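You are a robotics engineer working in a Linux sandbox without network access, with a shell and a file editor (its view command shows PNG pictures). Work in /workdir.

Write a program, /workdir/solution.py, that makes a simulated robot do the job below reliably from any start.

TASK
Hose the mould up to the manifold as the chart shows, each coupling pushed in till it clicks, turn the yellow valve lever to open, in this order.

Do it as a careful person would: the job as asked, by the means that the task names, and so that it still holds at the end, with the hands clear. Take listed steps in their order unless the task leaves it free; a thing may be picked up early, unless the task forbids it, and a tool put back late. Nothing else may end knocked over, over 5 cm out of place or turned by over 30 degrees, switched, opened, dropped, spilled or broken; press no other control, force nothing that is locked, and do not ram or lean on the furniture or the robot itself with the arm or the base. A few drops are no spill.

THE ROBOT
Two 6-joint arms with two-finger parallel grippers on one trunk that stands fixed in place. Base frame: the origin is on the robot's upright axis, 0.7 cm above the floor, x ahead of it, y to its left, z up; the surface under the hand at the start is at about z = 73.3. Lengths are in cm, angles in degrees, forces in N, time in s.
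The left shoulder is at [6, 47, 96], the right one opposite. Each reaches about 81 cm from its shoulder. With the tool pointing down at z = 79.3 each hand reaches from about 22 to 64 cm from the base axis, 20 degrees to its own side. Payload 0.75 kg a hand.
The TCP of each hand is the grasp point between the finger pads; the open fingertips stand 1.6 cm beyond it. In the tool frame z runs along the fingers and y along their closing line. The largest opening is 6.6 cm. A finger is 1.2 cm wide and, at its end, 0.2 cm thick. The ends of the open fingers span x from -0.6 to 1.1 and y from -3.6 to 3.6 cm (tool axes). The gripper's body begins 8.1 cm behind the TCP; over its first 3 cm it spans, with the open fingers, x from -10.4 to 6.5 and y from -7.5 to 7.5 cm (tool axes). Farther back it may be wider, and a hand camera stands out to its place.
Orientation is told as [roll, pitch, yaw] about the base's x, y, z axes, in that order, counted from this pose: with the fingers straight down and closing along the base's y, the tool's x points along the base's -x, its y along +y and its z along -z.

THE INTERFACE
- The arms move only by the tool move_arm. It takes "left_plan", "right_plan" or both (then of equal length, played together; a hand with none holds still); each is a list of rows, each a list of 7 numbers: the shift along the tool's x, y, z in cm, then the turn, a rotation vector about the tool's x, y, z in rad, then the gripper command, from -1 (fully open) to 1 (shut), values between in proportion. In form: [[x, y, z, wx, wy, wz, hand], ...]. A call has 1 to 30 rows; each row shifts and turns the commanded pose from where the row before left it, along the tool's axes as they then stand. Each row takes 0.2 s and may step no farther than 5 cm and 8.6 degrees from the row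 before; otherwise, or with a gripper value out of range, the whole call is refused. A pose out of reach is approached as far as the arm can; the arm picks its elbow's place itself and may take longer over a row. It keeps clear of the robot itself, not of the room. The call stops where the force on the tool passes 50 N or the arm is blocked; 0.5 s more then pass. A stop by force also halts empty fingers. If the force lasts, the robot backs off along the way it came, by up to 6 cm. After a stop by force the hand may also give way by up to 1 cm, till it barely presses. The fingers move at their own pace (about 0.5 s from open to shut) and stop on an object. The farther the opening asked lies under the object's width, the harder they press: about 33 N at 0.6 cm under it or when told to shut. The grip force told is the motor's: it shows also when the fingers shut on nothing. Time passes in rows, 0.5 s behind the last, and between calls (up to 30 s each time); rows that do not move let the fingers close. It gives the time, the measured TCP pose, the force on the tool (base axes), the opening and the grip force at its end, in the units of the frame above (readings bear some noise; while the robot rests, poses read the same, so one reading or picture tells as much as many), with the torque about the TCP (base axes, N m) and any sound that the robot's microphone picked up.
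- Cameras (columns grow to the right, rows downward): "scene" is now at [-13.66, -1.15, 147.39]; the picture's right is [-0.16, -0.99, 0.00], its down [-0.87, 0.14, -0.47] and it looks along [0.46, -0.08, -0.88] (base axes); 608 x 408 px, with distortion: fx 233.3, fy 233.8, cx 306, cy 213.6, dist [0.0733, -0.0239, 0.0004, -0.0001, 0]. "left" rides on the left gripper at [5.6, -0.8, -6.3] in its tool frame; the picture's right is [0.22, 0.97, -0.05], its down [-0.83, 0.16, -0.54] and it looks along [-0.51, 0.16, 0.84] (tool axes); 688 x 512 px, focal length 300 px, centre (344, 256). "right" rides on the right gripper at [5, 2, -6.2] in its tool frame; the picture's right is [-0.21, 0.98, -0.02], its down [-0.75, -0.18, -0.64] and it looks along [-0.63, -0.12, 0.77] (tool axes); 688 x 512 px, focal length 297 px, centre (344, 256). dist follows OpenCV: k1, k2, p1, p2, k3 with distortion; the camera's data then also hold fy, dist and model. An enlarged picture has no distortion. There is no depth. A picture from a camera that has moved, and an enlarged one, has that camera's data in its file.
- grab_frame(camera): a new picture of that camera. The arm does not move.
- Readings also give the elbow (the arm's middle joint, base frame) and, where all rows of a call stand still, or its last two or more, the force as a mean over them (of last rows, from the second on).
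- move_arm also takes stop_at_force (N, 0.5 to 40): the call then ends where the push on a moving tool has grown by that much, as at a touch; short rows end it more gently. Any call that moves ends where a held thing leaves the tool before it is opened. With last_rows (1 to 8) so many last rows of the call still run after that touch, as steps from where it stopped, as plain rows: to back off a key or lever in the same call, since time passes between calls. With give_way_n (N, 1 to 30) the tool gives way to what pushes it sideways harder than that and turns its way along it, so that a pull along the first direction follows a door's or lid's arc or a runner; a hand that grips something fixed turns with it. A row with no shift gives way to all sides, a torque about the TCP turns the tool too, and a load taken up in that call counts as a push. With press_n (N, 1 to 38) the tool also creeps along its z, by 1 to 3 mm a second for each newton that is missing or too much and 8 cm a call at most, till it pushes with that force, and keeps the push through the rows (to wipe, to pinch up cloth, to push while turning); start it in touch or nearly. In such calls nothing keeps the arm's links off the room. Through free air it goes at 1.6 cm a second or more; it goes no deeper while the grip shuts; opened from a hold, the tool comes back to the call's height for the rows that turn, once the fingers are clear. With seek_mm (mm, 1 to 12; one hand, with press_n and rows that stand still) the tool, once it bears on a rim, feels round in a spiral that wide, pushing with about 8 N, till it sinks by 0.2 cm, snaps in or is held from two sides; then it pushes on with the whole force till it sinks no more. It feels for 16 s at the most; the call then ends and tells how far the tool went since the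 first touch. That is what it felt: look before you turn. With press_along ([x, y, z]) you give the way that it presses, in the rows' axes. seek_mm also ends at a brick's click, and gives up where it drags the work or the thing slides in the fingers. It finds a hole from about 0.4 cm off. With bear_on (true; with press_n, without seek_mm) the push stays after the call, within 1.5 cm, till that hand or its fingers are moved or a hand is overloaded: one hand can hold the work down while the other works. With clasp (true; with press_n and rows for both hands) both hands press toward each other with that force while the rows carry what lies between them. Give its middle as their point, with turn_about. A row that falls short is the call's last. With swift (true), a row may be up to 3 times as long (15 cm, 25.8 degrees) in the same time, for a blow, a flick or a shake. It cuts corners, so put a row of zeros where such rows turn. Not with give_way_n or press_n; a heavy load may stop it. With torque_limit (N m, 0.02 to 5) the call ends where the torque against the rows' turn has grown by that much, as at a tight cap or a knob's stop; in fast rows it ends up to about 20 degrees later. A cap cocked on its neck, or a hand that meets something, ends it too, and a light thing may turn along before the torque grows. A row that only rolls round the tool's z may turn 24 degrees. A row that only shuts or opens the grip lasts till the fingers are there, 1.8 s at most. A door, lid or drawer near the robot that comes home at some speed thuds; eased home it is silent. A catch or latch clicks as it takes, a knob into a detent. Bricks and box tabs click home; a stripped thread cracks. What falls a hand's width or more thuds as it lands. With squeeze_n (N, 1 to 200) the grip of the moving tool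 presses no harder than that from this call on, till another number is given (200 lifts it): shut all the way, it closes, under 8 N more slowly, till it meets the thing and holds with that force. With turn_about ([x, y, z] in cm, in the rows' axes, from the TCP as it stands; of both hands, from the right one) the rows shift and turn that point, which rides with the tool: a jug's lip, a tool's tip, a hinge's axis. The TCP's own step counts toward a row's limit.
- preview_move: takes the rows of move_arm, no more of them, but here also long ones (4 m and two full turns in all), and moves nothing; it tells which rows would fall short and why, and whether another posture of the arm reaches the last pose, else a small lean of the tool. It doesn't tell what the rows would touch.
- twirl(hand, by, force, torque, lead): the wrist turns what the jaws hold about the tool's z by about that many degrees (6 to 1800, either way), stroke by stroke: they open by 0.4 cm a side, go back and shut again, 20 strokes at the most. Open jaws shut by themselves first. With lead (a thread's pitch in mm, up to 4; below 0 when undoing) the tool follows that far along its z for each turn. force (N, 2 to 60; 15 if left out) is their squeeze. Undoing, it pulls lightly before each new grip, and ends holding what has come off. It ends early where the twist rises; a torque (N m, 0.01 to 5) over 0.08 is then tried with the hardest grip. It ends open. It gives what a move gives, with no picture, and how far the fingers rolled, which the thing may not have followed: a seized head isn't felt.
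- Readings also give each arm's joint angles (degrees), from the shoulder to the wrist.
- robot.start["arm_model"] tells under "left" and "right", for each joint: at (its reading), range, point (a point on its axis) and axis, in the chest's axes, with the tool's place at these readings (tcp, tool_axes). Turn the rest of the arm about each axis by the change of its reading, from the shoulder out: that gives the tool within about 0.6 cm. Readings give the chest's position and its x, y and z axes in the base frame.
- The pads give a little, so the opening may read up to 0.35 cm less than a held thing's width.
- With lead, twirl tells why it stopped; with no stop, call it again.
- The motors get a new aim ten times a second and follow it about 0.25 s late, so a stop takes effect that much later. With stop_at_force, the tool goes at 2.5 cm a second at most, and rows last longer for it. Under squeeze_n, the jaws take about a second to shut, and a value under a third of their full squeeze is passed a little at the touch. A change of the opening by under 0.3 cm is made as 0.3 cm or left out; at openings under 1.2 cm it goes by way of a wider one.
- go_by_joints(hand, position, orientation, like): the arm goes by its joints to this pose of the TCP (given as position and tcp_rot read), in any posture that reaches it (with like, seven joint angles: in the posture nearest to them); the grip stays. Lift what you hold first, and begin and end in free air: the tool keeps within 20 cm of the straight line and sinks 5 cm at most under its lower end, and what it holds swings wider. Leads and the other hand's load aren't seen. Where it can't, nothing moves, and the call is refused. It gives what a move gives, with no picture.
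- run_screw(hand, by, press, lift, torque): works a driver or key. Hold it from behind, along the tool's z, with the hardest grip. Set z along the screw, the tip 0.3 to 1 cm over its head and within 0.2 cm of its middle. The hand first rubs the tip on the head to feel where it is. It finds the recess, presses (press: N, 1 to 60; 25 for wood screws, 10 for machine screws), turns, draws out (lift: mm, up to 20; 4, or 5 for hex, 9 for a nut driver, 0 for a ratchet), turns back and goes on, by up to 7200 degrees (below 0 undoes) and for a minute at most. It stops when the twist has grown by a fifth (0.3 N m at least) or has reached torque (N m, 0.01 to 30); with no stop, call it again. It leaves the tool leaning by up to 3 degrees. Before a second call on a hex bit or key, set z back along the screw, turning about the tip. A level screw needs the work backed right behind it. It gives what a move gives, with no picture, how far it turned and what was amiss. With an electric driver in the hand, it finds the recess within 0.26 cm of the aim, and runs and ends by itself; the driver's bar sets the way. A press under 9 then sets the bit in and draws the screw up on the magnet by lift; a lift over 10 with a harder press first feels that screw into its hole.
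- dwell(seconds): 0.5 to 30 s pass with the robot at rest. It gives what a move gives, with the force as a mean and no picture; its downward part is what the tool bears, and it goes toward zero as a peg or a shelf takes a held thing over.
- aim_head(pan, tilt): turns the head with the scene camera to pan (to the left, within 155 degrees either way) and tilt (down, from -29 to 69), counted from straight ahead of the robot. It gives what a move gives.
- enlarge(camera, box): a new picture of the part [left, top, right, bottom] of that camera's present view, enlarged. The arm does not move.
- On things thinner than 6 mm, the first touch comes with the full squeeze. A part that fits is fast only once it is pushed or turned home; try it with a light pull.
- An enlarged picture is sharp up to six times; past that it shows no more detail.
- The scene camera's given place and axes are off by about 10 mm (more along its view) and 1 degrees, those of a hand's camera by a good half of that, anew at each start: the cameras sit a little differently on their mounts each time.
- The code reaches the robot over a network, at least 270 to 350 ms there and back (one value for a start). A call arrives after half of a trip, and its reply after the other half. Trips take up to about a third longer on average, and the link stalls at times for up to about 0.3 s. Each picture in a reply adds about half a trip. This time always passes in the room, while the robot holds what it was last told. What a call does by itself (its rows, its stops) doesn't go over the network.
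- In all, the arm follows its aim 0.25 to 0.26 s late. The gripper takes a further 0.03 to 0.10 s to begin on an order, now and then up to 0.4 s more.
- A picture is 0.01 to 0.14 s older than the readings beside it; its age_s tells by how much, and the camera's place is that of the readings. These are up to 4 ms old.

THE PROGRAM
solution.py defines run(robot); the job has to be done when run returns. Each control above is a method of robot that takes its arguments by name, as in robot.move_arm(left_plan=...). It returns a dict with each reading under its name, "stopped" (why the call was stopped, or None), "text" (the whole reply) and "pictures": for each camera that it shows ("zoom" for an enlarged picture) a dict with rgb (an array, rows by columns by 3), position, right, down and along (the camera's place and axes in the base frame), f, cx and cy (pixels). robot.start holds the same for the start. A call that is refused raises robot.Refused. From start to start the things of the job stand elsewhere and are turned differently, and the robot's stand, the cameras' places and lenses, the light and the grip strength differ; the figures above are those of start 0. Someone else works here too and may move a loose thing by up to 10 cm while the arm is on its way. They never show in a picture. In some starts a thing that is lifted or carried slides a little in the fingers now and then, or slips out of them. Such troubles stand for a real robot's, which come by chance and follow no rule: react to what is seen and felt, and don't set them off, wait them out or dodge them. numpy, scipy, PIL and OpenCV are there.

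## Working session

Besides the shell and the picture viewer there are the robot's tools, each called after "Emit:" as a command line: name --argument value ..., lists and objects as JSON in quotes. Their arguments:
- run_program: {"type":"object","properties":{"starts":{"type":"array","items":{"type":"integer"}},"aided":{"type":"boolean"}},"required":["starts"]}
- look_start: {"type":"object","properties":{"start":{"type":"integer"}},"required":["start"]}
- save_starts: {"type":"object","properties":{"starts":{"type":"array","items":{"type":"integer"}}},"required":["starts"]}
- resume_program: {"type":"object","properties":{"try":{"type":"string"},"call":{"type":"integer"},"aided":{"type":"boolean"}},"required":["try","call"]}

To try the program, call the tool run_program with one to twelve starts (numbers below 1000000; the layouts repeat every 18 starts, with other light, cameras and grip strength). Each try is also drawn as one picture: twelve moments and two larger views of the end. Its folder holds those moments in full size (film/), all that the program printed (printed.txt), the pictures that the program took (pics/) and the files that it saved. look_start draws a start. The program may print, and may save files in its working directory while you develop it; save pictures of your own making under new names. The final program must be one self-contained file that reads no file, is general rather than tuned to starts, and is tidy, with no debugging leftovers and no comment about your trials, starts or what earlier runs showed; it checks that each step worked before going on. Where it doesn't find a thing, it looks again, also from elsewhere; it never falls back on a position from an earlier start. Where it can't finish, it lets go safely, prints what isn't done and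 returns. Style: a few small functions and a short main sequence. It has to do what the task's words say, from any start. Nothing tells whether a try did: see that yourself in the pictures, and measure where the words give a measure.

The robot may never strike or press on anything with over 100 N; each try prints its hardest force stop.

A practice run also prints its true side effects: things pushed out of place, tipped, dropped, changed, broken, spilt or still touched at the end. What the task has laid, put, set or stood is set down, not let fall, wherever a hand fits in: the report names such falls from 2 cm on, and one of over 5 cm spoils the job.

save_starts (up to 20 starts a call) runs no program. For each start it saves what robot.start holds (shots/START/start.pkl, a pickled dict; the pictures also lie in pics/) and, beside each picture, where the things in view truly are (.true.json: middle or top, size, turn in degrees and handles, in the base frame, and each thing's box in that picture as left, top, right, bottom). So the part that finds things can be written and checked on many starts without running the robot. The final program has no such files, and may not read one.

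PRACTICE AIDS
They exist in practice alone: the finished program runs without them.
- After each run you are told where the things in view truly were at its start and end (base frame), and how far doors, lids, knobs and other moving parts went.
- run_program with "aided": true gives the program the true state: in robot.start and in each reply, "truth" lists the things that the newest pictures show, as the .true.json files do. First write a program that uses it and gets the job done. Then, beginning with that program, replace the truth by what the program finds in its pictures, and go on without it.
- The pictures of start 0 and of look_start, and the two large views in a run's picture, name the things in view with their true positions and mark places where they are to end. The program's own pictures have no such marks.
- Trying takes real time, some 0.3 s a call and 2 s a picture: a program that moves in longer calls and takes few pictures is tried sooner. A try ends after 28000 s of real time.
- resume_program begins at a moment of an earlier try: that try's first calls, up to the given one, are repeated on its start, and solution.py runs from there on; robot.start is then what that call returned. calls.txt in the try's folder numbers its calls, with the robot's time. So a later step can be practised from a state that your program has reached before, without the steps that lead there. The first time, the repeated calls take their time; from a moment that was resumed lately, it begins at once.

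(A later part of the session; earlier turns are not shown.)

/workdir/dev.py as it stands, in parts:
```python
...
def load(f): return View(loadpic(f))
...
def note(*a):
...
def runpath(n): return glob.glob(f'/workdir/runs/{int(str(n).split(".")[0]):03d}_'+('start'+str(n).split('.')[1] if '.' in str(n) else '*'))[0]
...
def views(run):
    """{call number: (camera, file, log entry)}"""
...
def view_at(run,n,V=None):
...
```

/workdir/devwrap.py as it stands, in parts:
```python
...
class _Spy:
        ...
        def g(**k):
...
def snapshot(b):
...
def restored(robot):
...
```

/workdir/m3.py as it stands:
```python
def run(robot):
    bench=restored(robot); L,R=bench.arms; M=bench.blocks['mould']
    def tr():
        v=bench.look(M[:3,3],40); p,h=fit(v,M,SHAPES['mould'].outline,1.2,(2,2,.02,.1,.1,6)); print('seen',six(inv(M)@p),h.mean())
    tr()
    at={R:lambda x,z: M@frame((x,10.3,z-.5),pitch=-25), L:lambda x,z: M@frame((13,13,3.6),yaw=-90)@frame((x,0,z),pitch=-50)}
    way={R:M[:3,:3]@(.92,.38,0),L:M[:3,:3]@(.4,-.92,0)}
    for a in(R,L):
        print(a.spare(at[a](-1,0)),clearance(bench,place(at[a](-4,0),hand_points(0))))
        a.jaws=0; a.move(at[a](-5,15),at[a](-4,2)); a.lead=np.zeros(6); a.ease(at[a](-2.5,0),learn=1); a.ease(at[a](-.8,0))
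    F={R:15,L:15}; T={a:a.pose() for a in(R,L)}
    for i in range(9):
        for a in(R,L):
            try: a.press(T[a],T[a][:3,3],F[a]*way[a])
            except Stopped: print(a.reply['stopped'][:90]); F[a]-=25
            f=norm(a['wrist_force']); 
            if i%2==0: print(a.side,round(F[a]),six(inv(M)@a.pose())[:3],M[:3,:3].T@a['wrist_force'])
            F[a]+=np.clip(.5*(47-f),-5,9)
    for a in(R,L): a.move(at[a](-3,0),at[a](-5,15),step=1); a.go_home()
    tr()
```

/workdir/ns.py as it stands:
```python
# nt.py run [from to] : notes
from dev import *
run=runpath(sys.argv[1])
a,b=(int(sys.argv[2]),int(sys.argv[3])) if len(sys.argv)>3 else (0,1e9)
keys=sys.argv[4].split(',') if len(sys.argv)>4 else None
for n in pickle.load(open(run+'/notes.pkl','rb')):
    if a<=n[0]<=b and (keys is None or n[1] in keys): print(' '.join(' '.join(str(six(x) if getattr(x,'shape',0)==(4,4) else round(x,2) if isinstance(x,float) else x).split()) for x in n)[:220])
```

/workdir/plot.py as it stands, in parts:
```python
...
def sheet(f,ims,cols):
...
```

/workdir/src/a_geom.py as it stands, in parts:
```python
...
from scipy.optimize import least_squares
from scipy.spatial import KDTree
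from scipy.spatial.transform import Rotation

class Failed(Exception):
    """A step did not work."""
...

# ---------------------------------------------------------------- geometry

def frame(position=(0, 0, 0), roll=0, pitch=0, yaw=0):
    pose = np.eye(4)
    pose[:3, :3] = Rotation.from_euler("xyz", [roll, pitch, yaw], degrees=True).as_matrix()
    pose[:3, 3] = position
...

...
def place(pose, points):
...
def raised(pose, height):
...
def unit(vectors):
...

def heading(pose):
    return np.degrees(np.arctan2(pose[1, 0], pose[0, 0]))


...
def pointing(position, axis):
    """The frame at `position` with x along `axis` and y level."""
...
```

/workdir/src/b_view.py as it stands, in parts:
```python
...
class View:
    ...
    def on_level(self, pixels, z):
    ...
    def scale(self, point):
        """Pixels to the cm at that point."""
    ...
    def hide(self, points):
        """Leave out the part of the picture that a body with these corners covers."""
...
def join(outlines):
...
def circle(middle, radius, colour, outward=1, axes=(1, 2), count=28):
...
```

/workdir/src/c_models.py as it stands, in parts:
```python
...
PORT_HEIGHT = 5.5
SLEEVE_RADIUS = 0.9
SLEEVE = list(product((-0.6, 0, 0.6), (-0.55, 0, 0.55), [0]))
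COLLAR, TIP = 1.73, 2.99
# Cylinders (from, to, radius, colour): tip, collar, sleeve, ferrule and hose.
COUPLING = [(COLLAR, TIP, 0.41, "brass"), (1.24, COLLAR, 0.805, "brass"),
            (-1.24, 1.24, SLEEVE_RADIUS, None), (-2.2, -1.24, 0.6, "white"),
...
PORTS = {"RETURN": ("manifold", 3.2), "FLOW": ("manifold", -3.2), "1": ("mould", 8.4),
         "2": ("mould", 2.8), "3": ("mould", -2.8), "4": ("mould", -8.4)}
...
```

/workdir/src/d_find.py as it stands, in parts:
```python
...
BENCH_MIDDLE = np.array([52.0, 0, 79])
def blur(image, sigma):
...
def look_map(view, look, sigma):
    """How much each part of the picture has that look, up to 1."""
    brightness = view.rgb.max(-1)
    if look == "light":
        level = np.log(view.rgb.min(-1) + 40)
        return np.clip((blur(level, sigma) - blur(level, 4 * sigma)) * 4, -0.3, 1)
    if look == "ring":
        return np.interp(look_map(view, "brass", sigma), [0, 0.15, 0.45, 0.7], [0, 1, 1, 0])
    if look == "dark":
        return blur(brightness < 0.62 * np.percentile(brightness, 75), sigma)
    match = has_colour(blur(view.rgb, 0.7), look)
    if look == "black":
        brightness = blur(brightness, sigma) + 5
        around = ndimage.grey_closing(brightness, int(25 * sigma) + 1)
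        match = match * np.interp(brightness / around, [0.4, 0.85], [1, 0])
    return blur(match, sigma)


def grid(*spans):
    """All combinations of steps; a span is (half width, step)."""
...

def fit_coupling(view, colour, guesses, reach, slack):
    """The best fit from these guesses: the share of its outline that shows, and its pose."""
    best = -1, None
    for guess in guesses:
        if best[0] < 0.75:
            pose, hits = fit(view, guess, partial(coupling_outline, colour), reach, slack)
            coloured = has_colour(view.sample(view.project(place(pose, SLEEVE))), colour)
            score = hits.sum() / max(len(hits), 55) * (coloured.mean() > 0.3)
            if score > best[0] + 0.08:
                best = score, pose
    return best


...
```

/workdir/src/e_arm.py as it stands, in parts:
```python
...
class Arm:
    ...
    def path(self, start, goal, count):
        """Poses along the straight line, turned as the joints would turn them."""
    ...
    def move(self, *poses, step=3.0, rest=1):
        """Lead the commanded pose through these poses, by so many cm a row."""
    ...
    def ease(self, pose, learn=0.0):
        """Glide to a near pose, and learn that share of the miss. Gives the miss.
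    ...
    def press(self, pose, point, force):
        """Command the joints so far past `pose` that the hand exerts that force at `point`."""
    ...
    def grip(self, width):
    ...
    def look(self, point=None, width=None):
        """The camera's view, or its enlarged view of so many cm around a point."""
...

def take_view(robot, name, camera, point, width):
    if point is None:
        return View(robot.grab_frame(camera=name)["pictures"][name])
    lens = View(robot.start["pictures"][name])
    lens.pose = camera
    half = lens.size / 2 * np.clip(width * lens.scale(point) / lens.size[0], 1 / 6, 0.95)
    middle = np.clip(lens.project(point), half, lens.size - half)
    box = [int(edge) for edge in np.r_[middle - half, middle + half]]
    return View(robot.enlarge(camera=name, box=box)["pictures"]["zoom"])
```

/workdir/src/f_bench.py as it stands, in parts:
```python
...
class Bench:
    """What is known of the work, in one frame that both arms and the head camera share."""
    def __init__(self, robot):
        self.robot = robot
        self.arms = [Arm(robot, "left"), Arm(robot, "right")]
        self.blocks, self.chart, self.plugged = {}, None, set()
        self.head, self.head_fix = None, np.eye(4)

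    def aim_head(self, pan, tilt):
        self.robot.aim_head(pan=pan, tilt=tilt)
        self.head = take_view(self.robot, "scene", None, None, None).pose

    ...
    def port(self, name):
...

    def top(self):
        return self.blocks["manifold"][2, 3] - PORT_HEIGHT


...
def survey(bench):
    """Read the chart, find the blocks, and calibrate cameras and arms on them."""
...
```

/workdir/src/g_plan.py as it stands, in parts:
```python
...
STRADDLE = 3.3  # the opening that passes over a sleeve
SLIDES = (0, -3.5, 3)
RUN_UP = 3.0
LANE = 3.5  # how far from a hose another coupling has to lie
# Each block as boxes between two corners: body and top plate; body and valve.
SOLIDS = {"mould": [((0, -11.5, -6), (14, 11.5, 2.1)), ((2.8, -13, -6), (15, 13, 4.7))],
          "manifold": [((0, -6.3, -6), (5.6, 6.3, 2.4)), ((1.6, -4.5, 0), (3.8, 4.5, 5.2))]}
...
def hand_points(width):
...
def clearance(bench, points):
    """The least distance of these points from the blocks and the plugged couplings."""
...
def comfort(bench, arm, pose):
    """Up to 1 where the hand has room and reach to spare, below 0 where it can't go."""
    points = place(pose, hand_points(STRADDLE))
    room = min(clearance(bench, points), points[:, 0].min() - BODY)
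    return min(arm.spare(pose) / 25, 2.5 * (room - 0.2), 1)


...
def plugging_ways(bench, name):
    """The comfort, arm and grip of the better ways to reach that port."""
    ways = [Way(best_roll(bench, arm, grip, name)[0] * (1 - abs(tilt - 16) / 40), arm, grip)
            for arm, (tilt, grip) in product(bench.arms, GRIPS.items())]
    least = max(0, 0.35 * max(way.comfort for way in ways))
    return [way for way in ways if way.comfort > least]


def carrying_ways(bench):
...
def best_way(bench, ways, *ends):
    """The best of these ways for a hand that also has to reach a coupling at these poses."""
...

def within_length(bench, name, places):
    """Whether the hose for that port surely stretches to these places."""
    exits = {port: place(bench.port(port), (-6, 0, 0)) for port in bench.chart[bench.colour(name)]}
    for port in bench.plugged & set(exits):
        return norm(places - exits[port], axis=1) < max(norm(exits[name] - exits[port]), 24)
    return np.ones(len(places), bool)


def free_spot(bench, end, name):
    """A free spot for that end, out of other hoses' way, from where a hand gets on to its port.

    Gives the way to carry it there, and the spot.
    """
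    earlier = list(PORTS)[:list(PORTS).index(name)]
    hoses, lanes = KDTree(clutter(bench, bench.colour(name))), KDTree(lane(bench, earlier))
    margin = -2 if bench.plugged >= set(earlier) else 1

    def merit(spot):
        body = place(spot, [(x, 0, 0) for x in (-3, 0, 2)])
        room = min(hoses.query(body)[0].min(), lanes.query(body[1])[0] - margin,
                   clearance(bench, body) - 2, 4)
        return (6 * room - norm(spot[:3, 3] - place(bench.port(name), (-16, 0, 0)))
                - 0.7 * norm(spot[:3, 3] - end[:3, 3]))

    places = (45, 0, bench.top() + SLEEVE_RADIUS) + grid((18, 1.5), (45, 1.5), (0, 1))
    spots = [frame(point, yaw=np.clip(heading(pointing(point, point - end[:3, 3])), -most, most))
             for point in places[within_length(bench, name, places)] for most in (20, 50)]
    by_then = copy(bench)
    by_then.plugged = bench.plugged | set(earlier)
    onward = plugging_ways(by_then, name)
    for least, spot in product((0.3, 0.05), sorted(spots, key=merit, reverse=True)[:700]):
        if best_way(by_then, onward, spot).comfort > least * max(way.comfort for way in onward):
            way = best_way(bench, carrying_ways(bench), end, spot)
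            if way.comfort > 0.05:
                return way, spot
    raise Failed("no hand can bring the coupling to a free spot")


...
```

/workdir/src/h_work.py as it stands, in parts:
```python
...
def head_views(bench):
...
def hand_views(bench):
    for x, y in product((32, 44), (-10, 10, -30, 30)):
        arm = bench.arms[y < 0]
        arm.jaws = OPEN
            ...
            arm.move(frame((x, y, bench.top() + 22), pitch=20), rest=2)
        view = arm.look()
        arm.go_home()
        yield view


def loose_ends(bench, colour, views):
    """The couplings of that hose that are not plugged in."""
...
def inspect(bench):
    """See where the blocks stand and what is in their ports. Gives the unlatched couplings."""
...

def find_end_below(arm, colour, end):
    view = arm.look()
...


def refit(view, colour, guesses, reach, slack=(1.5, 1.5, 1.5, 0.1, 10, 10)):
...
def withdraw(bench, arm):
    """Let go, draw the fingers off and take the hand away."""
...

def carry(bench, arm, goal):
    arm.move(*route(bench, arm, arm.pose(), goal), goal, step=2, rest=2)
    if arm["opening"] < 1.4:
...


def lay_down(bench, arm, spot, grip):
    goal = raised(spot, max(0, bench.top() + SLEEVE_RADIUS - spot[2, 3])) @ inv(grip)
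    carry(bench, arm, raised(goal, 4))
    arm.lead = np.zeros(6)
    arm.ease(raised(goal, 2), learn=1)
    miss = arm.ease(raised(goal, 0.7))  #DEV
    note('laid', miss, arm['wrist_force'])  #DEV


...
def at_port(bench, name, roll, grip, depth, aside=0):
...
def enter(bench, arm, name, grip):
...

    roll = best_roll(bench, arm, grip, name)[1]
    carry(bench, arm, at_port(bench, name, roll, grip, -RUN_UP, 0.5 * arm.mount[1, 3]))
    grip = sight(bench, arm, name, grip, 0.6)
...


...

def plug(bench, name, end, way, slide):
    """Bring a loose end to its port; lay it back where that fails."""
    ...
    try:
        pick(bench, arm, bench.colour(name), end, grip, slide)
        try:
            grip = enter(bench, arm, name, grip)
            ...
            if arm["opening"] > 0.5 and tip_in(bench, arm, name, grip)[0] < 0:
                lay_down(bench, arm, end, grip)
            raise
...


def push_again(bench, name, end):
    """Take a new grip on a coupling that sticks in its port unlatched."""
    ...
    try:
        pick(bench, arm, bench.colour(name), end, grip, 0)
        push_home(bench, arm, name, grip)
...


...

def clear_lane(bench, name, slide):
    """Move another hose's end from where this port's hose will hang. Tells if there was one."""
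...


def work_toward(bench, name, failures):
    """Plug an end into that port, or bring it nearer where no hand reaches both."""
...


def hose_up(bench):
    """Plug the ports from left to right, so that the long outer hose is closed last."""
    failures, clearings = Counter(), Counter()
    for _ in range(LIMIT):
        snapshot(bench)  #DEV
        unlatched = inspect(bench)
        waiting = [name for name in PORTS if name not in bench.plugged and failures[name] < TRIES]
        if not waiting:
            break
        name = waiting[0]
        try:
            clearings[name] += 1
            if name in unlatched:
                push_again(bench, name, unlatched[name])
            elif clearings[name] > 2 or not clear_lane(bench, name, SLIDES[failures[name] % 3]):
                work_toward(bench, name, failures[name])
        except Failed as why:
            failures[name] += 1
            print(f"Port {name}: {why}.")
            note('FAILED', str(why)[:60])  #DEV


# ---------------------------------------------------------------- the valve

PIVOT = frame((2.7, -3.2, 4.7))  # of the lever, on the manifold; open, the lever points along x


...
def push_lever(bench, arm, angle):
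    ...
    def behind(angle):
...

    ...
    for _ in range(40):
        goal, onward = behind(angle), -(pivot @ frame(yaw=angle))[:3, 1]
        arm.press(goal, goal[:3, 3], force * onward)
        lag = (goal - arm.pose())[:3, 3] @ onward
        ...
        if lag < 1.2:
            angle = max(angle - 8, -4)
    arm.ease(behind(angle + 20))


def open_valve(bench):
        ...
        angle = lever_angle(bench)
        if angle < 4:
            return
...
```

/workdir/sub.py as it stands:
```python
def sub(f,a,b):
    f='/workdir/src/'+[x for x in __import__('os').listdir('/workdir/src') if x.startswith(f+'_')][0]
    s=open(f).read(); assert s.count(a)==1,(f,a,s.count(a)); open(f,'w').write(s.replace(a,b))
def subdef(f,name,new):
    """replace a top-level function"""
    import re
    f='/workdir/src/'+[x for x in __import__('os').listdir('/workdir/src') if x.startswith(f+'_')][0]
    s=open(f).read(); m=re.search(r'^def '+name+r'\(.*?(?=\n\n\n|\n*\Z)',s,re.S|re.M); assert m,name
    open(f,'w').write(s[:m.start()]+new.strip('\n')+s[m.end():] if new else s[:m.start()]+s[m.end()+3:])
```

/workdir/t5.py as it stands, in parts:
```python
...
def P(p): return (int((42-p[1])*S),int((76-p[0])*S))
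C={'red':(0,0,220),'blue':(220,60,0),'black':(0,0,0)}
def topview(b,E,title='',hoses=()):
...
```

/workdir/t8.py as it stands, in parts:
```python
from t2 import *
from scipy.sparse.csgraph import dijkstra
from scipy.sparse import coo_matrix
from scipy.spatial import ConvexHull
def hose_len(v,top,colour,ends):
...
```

```bash
cd /workdir && cp -r src tmp/src_v16 && cat > /tmp/ed.py <<'E'
import sys; sys.path.insert(0,'/workdir')
from sub import *
sub('f','''        view = arm.look()
        view.pose = arm.given_mount
''','''        view = take_view(arm.robot, arm.side)
        view.pose = arm.given_mount
''')
sub('e','def take_view(robot, name, camera, point, width):','def take_view(robot, name, camera=None, point=None, width=None):')
sub('f','take_view(self.robot, "scene", None, None, None).pose','take_view(self.robot, "scene").pose')
sub('f','self.blocks, self.chart, self.plugged = {}, None, set()','self.blocks, self.hoses, self.chart, self.plugged = {}, {}, None, set()')
sub('f','''    def top(self):''','''    def anchors(self, colour):
        """Where that hose leaves the ports that it is plugged into."""
        return [place(self.port(name), EXIT) for name in self.chart[colour] if name in self.plugged]

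    def top(self):''')
sub('c','''COLLAR, TIP = 1.73, 2.99
''','''COLLAR, TIP = 1.73, 2.99
EXIT = (-3.93, 0, 0)  # where the hose leaves a plugged coupling, in the port's frame
''')
sub('a','from scipy.spatial import KDTree\n','from scipy.sparse.csgraph import dijkstra\nfrom scipy.spatial import KDTree\n')
sub('h','''def find_end_below(''','''def trace_hoses(bench, view):
    """Points along each hose, which sinks from the ports that hold it toward the bench."""
    for name, boxes in SOLIDS.items():
        for low, high in boxes:
            corners = list(product(*zip(np.subtract(low, 0.7), np.add(high, 0.7))))
            view.hide(place(bench.blocks[name], corners))
    wide = int(2.5 * view.scale(BENCH_MIDDLE))
    for colour in bench.chart:
        mask = (look_map(view, colour, 0.8) > 0.55) & (view.hidden == 0)
        mask &= ~ndimage.binary_opening(mask, np.ones((wide, wide)))
        pixels, anchors = np.argwhere(mask)[:, ::-1], bench.anchors(colour)
        points = view.on_level(pixels, bench.top() + 0.5)
        for _ in range(2 * len(anchors)):
            height = np.interp(distance(points, anchors), [2, 18],
                               [PORT_HEIGHT, 2.5 * len(anchors) - 2])
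            points = view.on_level(pixels, bench.top() + height[:, None])
        bench.hoses[colour] = thin_out(points)


def find_end_below(''')
sub('a','''def heading(pose):''','''def distance(points, others):
    """How far each point is from the nearest of the others."""
    return KDTree(np.reshape(others, (-1, 3))).query(points)[0]


def heading(pose):''')
sub('d','''def fit_coupling(''','''def thin_out(points):
    """The middle line of the long stretches among these points, with a point to a cm."""
    seeds = np.unique(np.round(points), axis=0)
    near = KDTree(points).query_ball_point(seeds, 1.2)
    return np.reshape([points[rows].mean(0) for rows in near if len(rows) > 12], (-1, 3))


def fit_coupling(''')
E
python /tmp/ed.py; cat > t9.py <<'E'
# t9.py run:n ... : hose clouds
from t5 import *
ims=[]
for a in sys.argv[1:]:
    k,n=a.split(':'); run=runpath(k); V=views(run); n=min(m for m in V if m>=int(n) and V[m][0]=='scene' and json.load(open(V[m][1][:-4]+'.json'))['f']<1100)
    v,b,_,r=view_at(run,n,V); t=time.time(); trace_hoses(b,v); t=time.time()-t
    import t5; t5.S=5.5
    im=topview(b,{},f'{k}:{n} {t:.1f}s')
    for c,Pts in b.hoses.items():
        for p in Pts: cv2.circle(im,P(p),1+int((p[2]-b.top())/2.5),C[c],-1)
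    e=[]
    for h in r['truth'] or []:
        if h['name'].endswith('hose'):
            for p in h['corners']:
                cv2.drawMarker(im,P(p),(0,170,0),0,9,1); Q=b.hoses[h['name'].split()[0]]
    ims+=[cv2.resize(cv2.imread(V[n][1]),im.shape[1::-1],interpolation=cv2.INTER_AREA),im]
sheet('tmp/m.png',ims,4)
E
rm -f tmp/m.png; python t9.py 16.4:50 16.4:397 16.0:258 16.11:143 16.2:170 16.6:228
```

```text
(no output)
```

View /workdir/tmp/m.png

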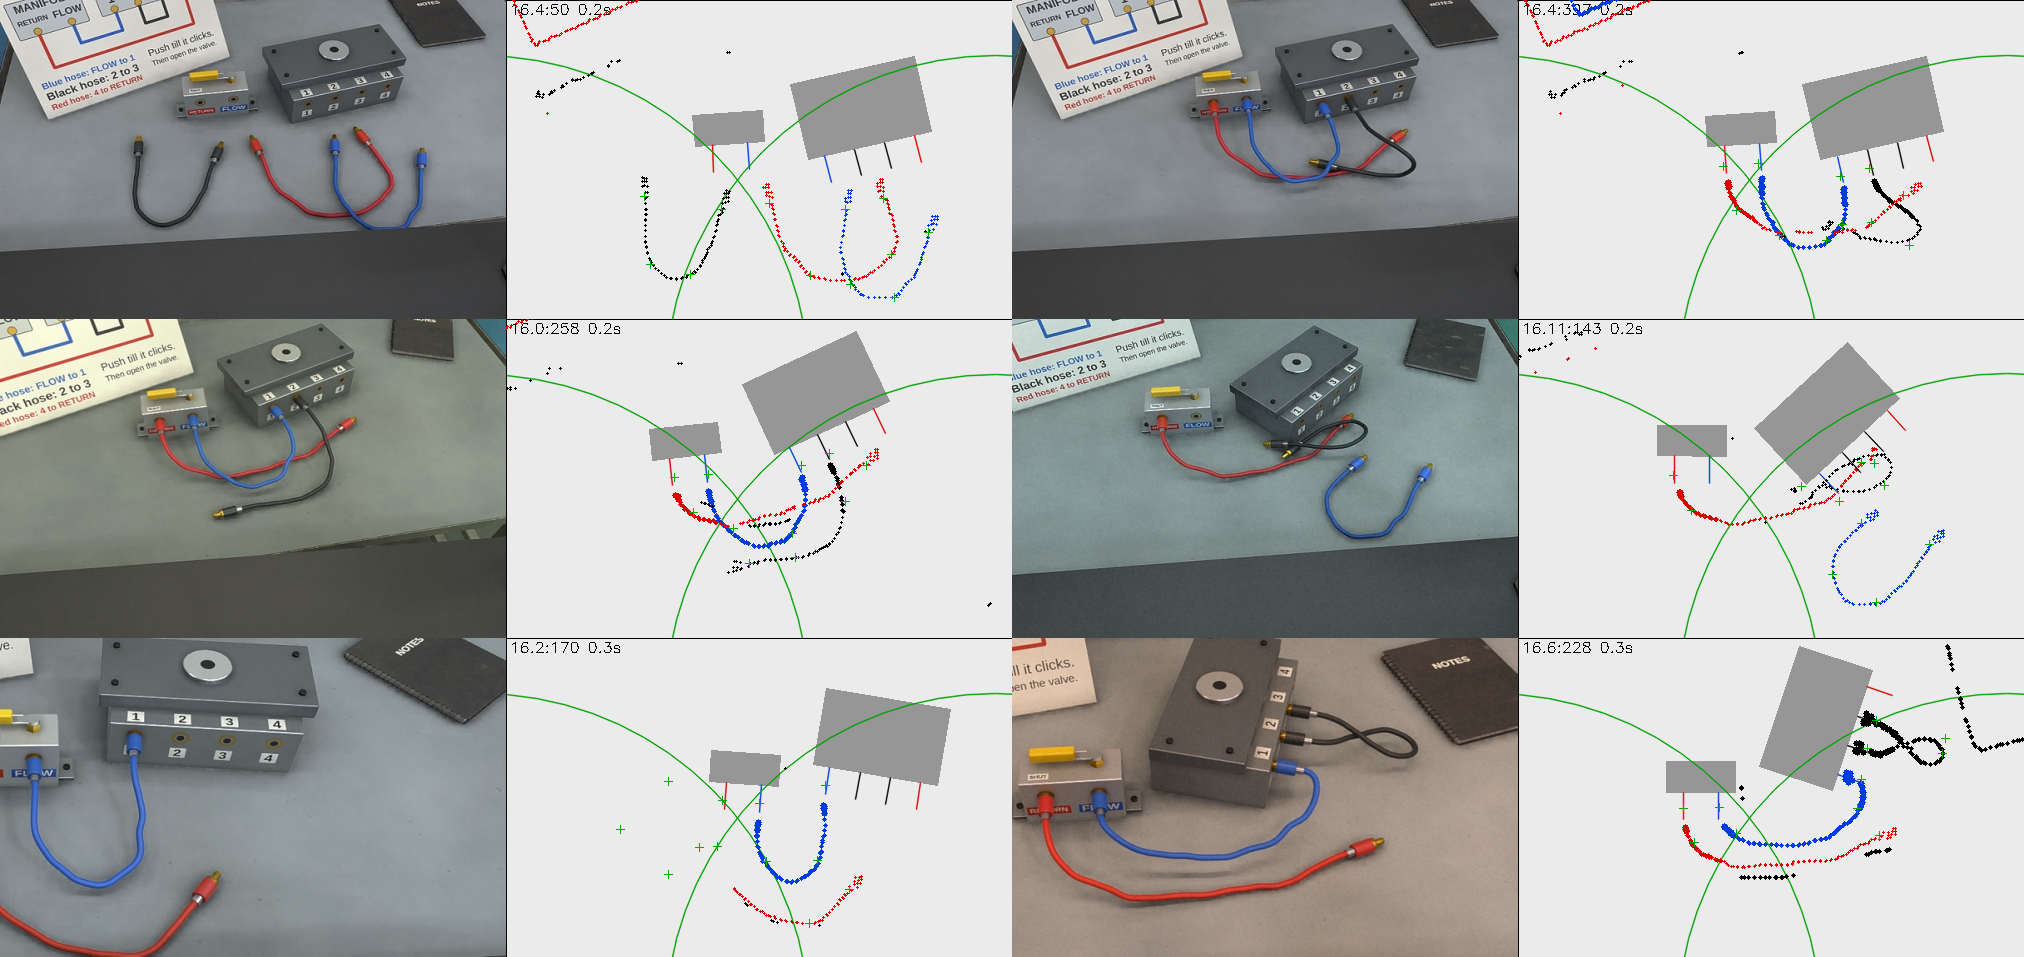

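```bash
cd /workdir && cat > /tmp/ed.py <<'E'
import sys; sys.path.insert(0,'/workdir')
from sub import *
sub('d','''        brightness = blur(brightness, sigma) + 5
        around = ndimage.grey_closing(brightness, int(25 * sigma) + 1)
        match = match * np.interp(brightness / around, [0.4, 0.85], [1, 0])
''','''        around = ndimage.grey_closing(blur(view.rgb[..., 1], sigma), int(25 * sigma) + 1)
        match = match * np.interp((blur(brightness, sigma) + 5) / (around + 5), [0.4, 0.85], [1, 0])
''')
subdef('d','thin_out','''
def middle_line(points, start):
    """The longest line through these points near `start`, in order from there to its far end."""
    near = KDTree(points).query_ball_point(np.unique(np.round(points), axis=0), 1.2)
    points = np.array([points[rows].mean(0) for rows in near if len(rows) > 12] or [start])
    gaps = norm(points[:, None] - points, axis=2)
    along = dijkstra(gaps ** 1.5 * (gaps < 5))
    far = norm(points - start, axis=1)
    along = along[np.argmax(np.isfinite(along) @ np.maximum(40 - far, 1) - far)]
    return points[np.argsort(along)[:np.isfinite(along).sum()]]
''')
sub('h','bench.hoses[colour] = thin_out(points)','bench.hoses[colour] = middle_line(points, [*anchors, (30, 0, bench.top())][0])')
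E
python /tmp/ed.py; rm -f tmp/m.png; sed -i 's/^    e=\[\]/    for c,Pts in b.hoses.items(): cv2.circle(im,P(Pts[-1]),8,C[c],1)/' t9.py; python t9.py 16.4:50 16.4:397 16.0:258 16.4:198 16.4:447 16.6:228; python t3.py 2>&1 | tail -5
```

```text
Still running in the background as job /tmp/bash_jobs.1000/539699992c68 (pid 4810).
```

View /workdir/tmp/m.png

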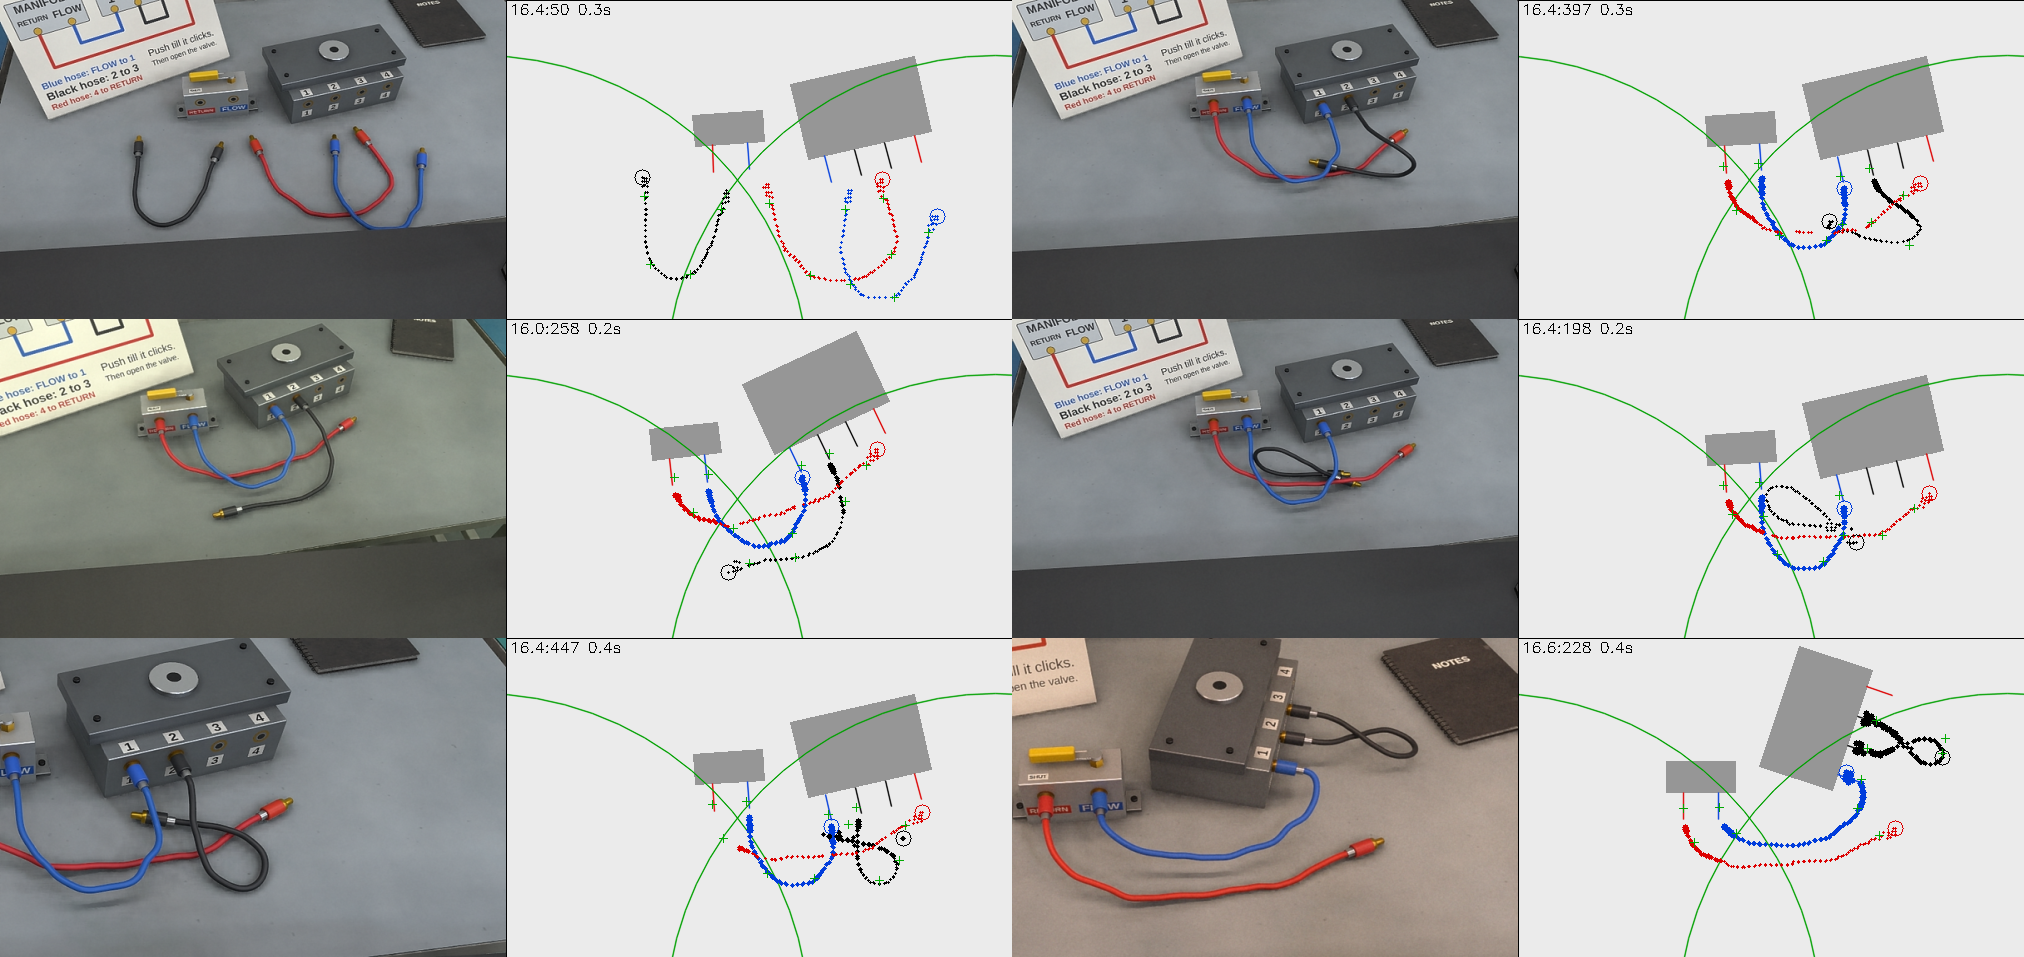

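```bash
cd /workdir && python ns.py 16.0 350 450 lever,turn,STOP | cut -c1-120 | awk 'NR<=3|| (NR>10 && NR<30)'; python ns.py 16.2 280 450 lever,turn,STOP | cut -c1-120 | tail -5; cat /tmp/bash_jobs.1000/539699992c68/stdout | cut -c1-200; cat t3.py | head -20
```

```text
366 lever 0.99 89.0
370 turn 89.0 0 0.34 [ 5.49 1.94 -0.62 0.07 -43.67 -132.7 ] [-9.9, 6.1, 3.1]
371 turn 81.0 0.0 0.41 [ 5.5 2.01 -0.67 0.36 -43.97 -124.49] [-9.6, 8.1, 2.0]
386 turn 53.0 0.36 0.94 [ 4.96 2.54 -0.56 0.54 -43.49 -94.87] [-26.3, 19.2, 11.4]
387 turn 45.0 1.97 0.83 [ 4.93 2.43 -0.6 0.24 -43.68 -86.38] [-26.4, 18.2, 9.2]
388 turn 37.0 3.24 0.78 [ 4.87 2.38 -0.64 0.2 -43.4 -77.87] [-25.5, 19.6, 7.9]
389 turn 29.0 4.37 0.9 [ 4.74 2.5 -0.69 0.29 -42.98 -70.25] [-35.5, 28.2, 14.6]
390 STOP ['stopped in row 2 (left hand): the force on the tool passed its limit at 50 N (the readings are from after the
395 lever 0.96 36.0
399 turn 36.0 0 0.36 [ 5.02 1.96 -0.55 0.02 -44.07 -77.38] [-11.7, 8.0, 4.2]
400 turn 28.0 0.0 0.46 [ 4.93 2.06 -0.55 0.07 -43.57 -69.36] [-19.8, 13.7, 5.7]
401 turn 20.0 0.18 0.6 [ 4.81 2.2 -0.59 0.02 -43.18 -61.14] [-25.7, 18.9, 9.7]
402 turn 12.0 0.77 0.45 [ 4.78 2.05 -0.62 0.35 -43.18 -53.62] [-27.8, 18.8, 10.8]
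403 turn 4.0 0.92 0.49 [ 4.71 2.09 -0.64 0.25 -43.37 -45.92] [-27.1, 21.4, 10.0]
404 turn -4.0 1.21 0.58 [ 4.59 2.18 -0.69 0.97 -43.17 -38.98] [-32.4, 24.2, 12.1]
410 lever 0.84 4.0
414 turn 4.0 0 0.51 [ 5.04 2.11 -0.62 0.15 -44.07 -45.64] [-11.7, 9.1, 2.9]
415 turn -4.0 0.32 0.66 [ 4.97 2.26 -0.61 0.07 -43.47 -37.91] [-21.4, 17.4, 6.4]
301 turn 23.0 4.4 0.28 [ 4.79 1.88 -0.77 0.13 -43.81 -62.59] [-27.4, 27.8, 7.1]
302 turn 15.0 4.05 0.18 [ 4.73 1.78 -0.77 -0.01 -43.91 -54.71] [-28.5, 28.8, 7.5]
303 turn 7.0 3.4 0.07 [ 4.66 1.67 -0.78 0.18 -44.06 -47.65] [-28.9, 29.7, 7.9]
304 turn -1.0 2.41 0.29 [ 4.75 1.89 -0.91 0.54 -43.84 -40.16] [-33.2, 33.8, 8.5]
310 lever 0.86 2.0
# coupling finder on labelled pictures
from t2 import *
from multiprocessing import Pool
def cases():
    out=[]
    for run in sorted(glob.glob('runs/*')):
        k=int(run[5:8])
        if not os.path.exists(run+'/log.pkl') or 8<=k<=12: continue
        try: V=views(run)
        except Exception: 
            try: V={i:(c,f,r) for i,(f,c,r) in enumerate(logpics(run))}
            except Exception: continue
        st=glob.glob(run+'/state*'); seen=set()
        for n,(c,f,r) in V.items():
            T=[t for t in r.get('truth') or [] if 'coupling' in t['name']]
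            if not T or ('zoom' in f)!=(c=='scene'): continue
            if st and n>46: v,b,a,_=view_at(run,n,V); top=b.top()
            elif c=='scene': v=load(f); top=min(t['centre'][2] for t in T)-.9
            else: continue
            if c=='scene' and v.f<650: continue
```

```bash
cd /workdir && kill -- -$(cat /tmp/bash_jobs.1000/539699992c68/pid); cat > /tmp/ed.py <<'E'
import sys; sys.path.insert(0,'/workdir')
from sub import *
sub('g','SLIDES = (0, -3.5, 3)\n','')
sub('g','LANE = 3.5  # how far from a hose another coupling has to lie\n','')
for n in('lane','clutter','within_length'): subdef('g',n,'')
subdef('g','free_spot','''
def room_at(bench, colour, places):
    """How far fingers that come down on these places stay from the blocks and the other hoses."""
    others = np.concatenate([points for other, points in bench.hoses.items() if other != colour])
    return np.minimum(distance(places * FLAT, others * FLAT), clearances(bench, places) - 1)


def free_spot(bench, name, end):
    """The way to carry that end to a free spot from where a hand gets on to its port; the spot."""
    def merit(spot):
        room = room_at(bench, colour, place(spot, [(-3, 0, 0), (0, 0, 0), (2, 0, 0)])).min()
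        return (6 * min(room, 4) - norm(spot[:3, 3] - place(port, (-16, 0, 0)))
                - 0.7 * norm(spot[:3, 3] - end[:3, 3]))

    colour, port, onward = bench.colour(name), bench.port(name), plugging_ways(bench, name)
    places = (45, 0, bench.top() + SLEEVE_RADIUS) + grid((18, 1.5), (45, 1.5), (0, 1))
    for anchor in bench.anchors(colour):
        places = places[norm(places - anchor, axis=1) < max(norm(place(port, EXIT) - anchor), 24)]
    spots = [frame(point, yaw=np.clip(heading(pointing(point, point - end[:3, 3])), -most, most))
             for point in places for most in (20, 50)]
    for least, spot in product((0.3, 0.05), sorted(spots, key=merit, reverse=True)[:700]):
        if best_way(bench, onward, spot).comfort > least * max(way.comfort for way in onward):
            way = best_way(bench, carrying_ways(bench), end, spot)
            if way.comfort > 0.05:
                return way, spot
    raise Failed("no hand can bring the coupling to a free spot")


def best_tug(bench, colour, end):
    """The way to draw the end at that place into the open, and the hose's poses in that pull."""
    own, tugs = bench.hoses[colour], []
    pulls = np.concatenate([circle(0, far, "", axes=(0, 1), count=12).points for far in (6, 10)])
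    for point in own[(own[:, 2] < bench.top() + 2) & (distance(own, end) > 4)][::2]:
        near = own[distance(own, point) < 2]
        axis = np.linalg.svd(near - near.mean(0))[2][0] * FLAT
        point = np.r_[point[:2], bench.top() + 0.55]
        goals, leash = point + pulls, norm(end - point)
        merits = (8 * min(room_at(bench, colour, point), 3.5) - leash - 0.3 * norm(pulls, axis=1)
                  + 4 * room_at(bench, colour, np.linspace(point[None], goals, 5)).min(0).clip(0, 3)
                  + 6 * room_at(bench, colour, goals + leash * unit(end - goals)).clip(0, 5))
        draws = distance(goals, end) > leash + 3
        for anchor in bench.anchors(colour):
            draws &= distance(goals, anchor) < norm(point - anchor) + 1
        tugs += [(merit, pointing(point, way), pointing(goal, way))
                 for merit, goal in zip(merits[draws], goals[draws]) for way in (axis, -axis)]
    for _, *poses in sorted(tugs, key=itemgetter(0), reverse=True):
        way = best_way(bench, carrying_ways(bench), *poses)
        if way.comfort > 0.2:
            return way, *poses
    raise Failed(f"no hand can get at the {colour} hose")
''')
subdef('g','clearance','''
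def clearances(bench, points):
    """How far these points are from the blocks and the plugged couplings."""
    solids = [(bench.blocks[name], *box, 0) for name in SOLIDS for box in SOLIDS[name]]
    solids += [(bench.port(name), (-6, 0, 0), (0, 0, 0), SLEEVE_RADIUS) for name in bench.plugged]
    least = np.inf
    for pose, low, high, rounding in solids:
        local = place(inv(pose), points)
        least = np.minimum(least, norm(local - np.clip(local, low, high), axis=-1) - rounding)
    return least
''')
sub('g','room = min(clearance(bench, points), ','room = min(clearances(bench, points).min(), ')
sub('a','''# ---------------------------------------------------------------- geometry
''','''# ---------------------------------------------------------------- geometry

FLAT = np.array([1, 1, 0])

''')
subdef('g','route','''
def route(bench, arm, colour, goal):
    """Poses that lead a held coupling round the blocks, and round or else over hanging hoses."""
    def lifted(pose, height):
        return raised(pose, bench.top() + height - pose[2, 3])

    def room(poses):
        points = np.concatenate([place(pose, body) for pose in poses])
        return clearances(bench, points).min() if min(map(arm.spare, poses)) > -4 else -1

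    def cost(poses):
        places = np.array([pose[:3, 3] for pose in poses])
        low = places[0, 2] < bench.top() + PORT_HEIGHT
        gaps = distance(np.linspace(places[::2], places[1:2], 12) * FLAT, loops * FLAT)
        crossing = gaps.min() < min(5, 0.9 * gaps[0].min())
        for anchor in bench.anchors(colour):
            first, middle, last = distance(places, anchor)
            crossing += 3.0 * (middle > max(first, 24 if low else last) + 1)
        return (norm(places[1] - midway[:3, 3]) * (1 if low else 3)
                + crossing * (200 if low else 40))

    start, body = arm.pose(), np.r_[hand_points(2)[::3], [(2.6, 0, -2), (-3, 0, -1), (0, 0, -1.8)]]
    loops = np.reshape([point for other, points in bench.hoses.items() for point in points
                        if len(bench.anchors(other)) == 2], (-1, 3))
    midway = lifted(arm.path(start, goal, 2)[1], 9.3)
    routes = [(lifted(start, z), lifted(frame(aside) @ midway, z), lifted(goal, max(z, 9.3)))
              for z in (3.5, 9.3, 11.5, 14.5) for aside in grid((18, 3), (18, 3), (0, 1))]
    for first, via, last in sorted(routes, key=cost):
        needed = np.clip(0.8 * room([first, last]), 0.8, 2.5)
        if room([via]) > needed < room(arm.path(first, via, 8) + arm.path(via, last, 8)):
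            note('route', first[:3, 3], via[:3, 3], last[:3, 3], cost((first, via, last)))  #DEV
            return first, via, last
    raise Failed("there is no way round the blocks")
''')
sub('h','def trace_hoses(bench, view):\n    """Points along each hose, which sinks from the ports that hold it toward the bench."""\n','def trace_hoses(bench):\n    """Points along each hose, which sinks from the ports that hold it toward the bench."""\n    view = bench.look((40, bench.blocks["manifold"][1, 3] - 13, bench.top()), 100)\n')
subdef('h','pick','''
def hover(bench, arm, pose, width):
    arm.jaws, arm.lead = width, np.zeros(6)
    arm.move(raised(pose, max(0, bench.top() + 20 - pose[2, 3])), pose, rest=2)


def pick(bench, arm, colour, end, grip):
    """Take a coupling by its sleeve, looking again at each stage of the way down."""
    def above(height, along=0):
        lift = max(0, bench.top() + SLEEVE_RADIUS - 0.2 - end[2, 3])
        level = raised(pointing(end[:3, 3], end[:3, 0]), lift)
        return level @ frame((along, 0, 0)) @ inv(grip) @ frame((0, 0, height))

    hover(bench, arm, above(9, -1.5), 5)
    end = find_end_below(arm, colour, end)
    for height in (5.5, 2.8):
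        note('pick', end)  #DEV
        arm.ease(above(height), learn=1)
        end = refit(arm.look(), colour, [end], 0.7)
    arm.grip(STRADDLE)
    for attempt in range(5):
        miss = arm.ease(above(0), learn=0.5)
        note('down', end, miss, arm['wrist_force'])  #DEV
        if np.all(abs(miss[:3]) < np.add((0.4, 0.5, 0.4), 0.07 * attempt)):
            arm.grip(0)
            break
        arm.ease(above(1.5))
        if miss[2] > 1:
            break
    note('opening', arm['opening'])  #DEV
    if not 1.4 < arm["opening"] < 1.9:
        raise Failed(f"the {colour} coupling was not gripped")
''')
sub('h','''def carry(bench, arm, goal):
    arm.move(*route(bench, arm, arm.pose(), goal),''','''def carry(bench, arm, colour, goal):
    arm.move(*route(bench, arm, colour, goal),''')
sub('h','def lay_down(bench, arm, spot, grip):','def lay_down(bench, arm, colour, spot, grip):')
sub('h','carry(bench, arm, raised(goal, 4))','carry(bench, arm, colour, raised(goal, 4))')
sub('h','''    miss = arm.ease(raised(goal, 0.7))  #DEV
    note('laid', miss, arm['wrist_force'])  #DEV''','''    arm.ease(raised(goal, 0.7))
    note('laid', inv(goal) @ arm.pose(), arm['wrist_force'])  #DEV''')
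sub('h','    carry(bench, arm, at_port(bench, name, roll, grip, -RUN_UP, 0.5 * arm.mount[1, 3]))','    carry(bench, arm, bench.colour(name),\n          at_port(bench, name, roll, grip, -RUN_UP, 0.5 * arm.mount[1, 3]))')
sub('h','def plug(bench, name, end, way, slide):','def plug(bench, name, end, way):')
sub('h','''pick(bench, arm, bench.colour(name), end, grip, slide)
        try:''','''pick(bench, arm, bench.colour(name), end, grip)
        try:''')
sub('h','lay_down(bench, arm, end, grip)','lay_down(bench, arm, bench.colour(name), end, grip)')
sub('h','end, grip, 0)','end, grip)')
subdef('h','shift','''
def shift(bench, name, end):
    """Move the end that is meant for that port to a better spot on the bench."""
    (_, arm, grip), spot = free_spot(bench, name, end)
    note('SHIFT', bench.colour(name), name, arm.side, grip, end, spot)  #DEV
    try:
        pick(bench, arm, bench.colour(name), end, grip)
        lay_down(bench, arm, bench.colour(name), spot, grip)
    finally:
        withdraw(bench, arm)
''')
subdef('h','clear_lane','''
def tug(bench, colour, end):
    """Draw an end that the fingers can't get at into the open, by its hose."""
    (_, arm, grip), hold, goal = best_tug(bench, colour, end)
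    note('SHIFT', colour, 'TUG', arm.side, grip, end, hold, goal)  #DEV
    try:
        hover(bench, arm, hold @ inv(grip) @ frame((0, 0, 9)), 4)
        arm.ease(hold @ inv(grip) @ frame((0, 0, 4)), learn=1)
        arm.ease(hold @ inv(grip))
        arm.grip(0)
        note('opening', arm['opening'])  #DEV
        arm.ease(raised(goal, 1) @ inv(grip))
    finally:
        withdraw(bench, arm)
''')
subdef('h','work_toward','''
def work_toward(bench, name, attempt):
    """Plug an end into that port, or first bring it to where a hand can do that."""
    def drawbacks(end):
        return (best_way(bench, carrying_ways(bench), end).comfort < 0.05,
                room_at(bench, colour, place(end, (-0.5, 0, 0))) < 2.2,
                best_way(bench, ways, end).comfort < 0.05,
                norm(end[:3, 3] - place(bench.port(name), (-12, 0, 0))))

    colour, ways = bench.colour(name), plugging_ways(bench, name)
    trace_hoses(bench)
    ends = (loose_ends(bench, colour, head_views(bench))
            or loose_ends(bench, colour, hand_views(bench) if attempt % 4 == 2 else []))
    if not ends:
        return tug(bench, colour, bench.hoses[colour][-1])
    end = sorted(ends, key=drawbacks)[attempt // 4 % len(ends)]
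    unreachable, covered, too_far, _ = drawbacks(end)
    way = best_way(bench, ways, end)  #DEV
    note('PLAN', colour, name, way.arm and way.arm.side, way.comfort, way.grip, drawbacks(end))  #DEV
    if unreachable or covered != (attempt % 4 == 3):
        return tug(bench, colour, end[:3, 3])
    if too_far:
        return shift(bench, name, end)
    return plug(bench, name, end, best_way(bench, ways, end))
''')
subdef('h','hose_up','''
def hose_up(bench):
    """Plug in the hose that stays on the mould, then the others from left to right."""
    def to_manifold(name):
        return any(PORTS[port][0] == "manifold" for port in bench.chart[bench.colour(name)])

    attempts = Counter()
    while True:
        snapshot(bench)  #DEV
        unlatched = inspect(bench)
        waiting = sorted((name for name in PORTS if name not in bench.plugged), key=to_manifold)
        if not waiting:
            return
        name = waiting[0]
        if attempts[name] == ATTEMPTS:
            raise Failed(f"no hose is in port {', '.join(waiting)}")
        try:
            if name in unlatched:
                push_again(bench, name, unlatched[name])
            else:
                work_toward(bench, name, attempts[name])
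        except Failed as why:
            print(f"Port {name}: {why}.")
            note('FAILED', str(why)[:60])  #DEV
        attempts[name] += 1
''')
sub('h','''        goal, onward = behind(angle), -(pivot @ frame(yaw=angle))[:3, 1]
        arm.press(goal, goal[:3, 3], force * onward)''','''        goal, onward = behind(angle), -(pivot @ frame(yaw=angle))[:3, 1]
        arm.press(goal, goal[:3, 3], (force + 4 * (angle < 0)) * onward)''')
sub('h','            angle = max(angle - 8, -4)','            angle = max(angle - 8, 0) if angle else -10')
sub('h','arm.ease(behind(angle + 20))\n\n','arm.ease(behind(angle + 25))\n\n')
sub('h','        if angle < 4:','        if angle < 3.5:')
sub('g','''    return [way for way in ways if way.comfort > least]''','''    if not least:
        raise Failed(f"no hand can get at port {name}")
    return [way for way in ways if way.comfort > least]''')
E
python /tmp/ed.py; cat > m1.py <<'E'

ATTEMPTS=6
def run(robot):
    bench=restored(robot)
    if bench is None:
        bench=Bench(robot); survey(bench)
    try: hose_up(bench)
    except Failed as why: print(why)
    snapshot(bench)
    try: open_valve(bench)
    except Failed as why: print(why)
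    bench.look((48,-5,75),70)
E
cat > t9.py <<'E'
# t9.py run:n:colour ... : hose clouds and tugs
from t5 import *
ims=[]
for a in sys.argv[1:]:
    k,n,col=a.split(':'); run=runpath(k); V=views(run); n=min(m for m in V if m>=int(n) and V[m][0]=='scene' and json.load(open(V[m][1][:-4]+'.json'))['f']<1100)
    v,b,_,r=view_at(run,n,V); b.look=lambda *a:view_at(run,n,V)[0]; trace_hoses(b)
    E=loose_ends(b,col,[v]); e=min((e[:3,3] for e in E),key=lambda p:room_at(b,col,p),default=b.hoses[col][-1]); t=time.time()
    try: w,h,g=best_tug(b,col,e)
    except Failed: w=None
    t=time.time()-t
    import t5; t5.S=5.5
    im=topview(b,{col:E},f'{k}:{n} {t:.1f}s room {room_at(b,col,e):.1f} {w and w.arm.side}')
    for c,Pts in b.hoses.items():
        for p in Pts: cv2.circle(im,P(p),1+int((p[2]-b.top())/2.5),C[c],-1)
    cv2.circle(im,P(e),8,C[col],1)
    if w: cv2.arrowedLine(im,P(h[:3,3]),P(g[:3,3]),(0,150,0),2,cv2.LINE_AA)
    ims+=[im]
sheet('tmp/m.png',ims,3)
E
rm -f tmp/m.png; python t9.py 16.4:216:black 16.4:396:black 16.4:447:black 16.0:188:red 16.0:207:red 16.4:178:black
```

```text
(no output)
```

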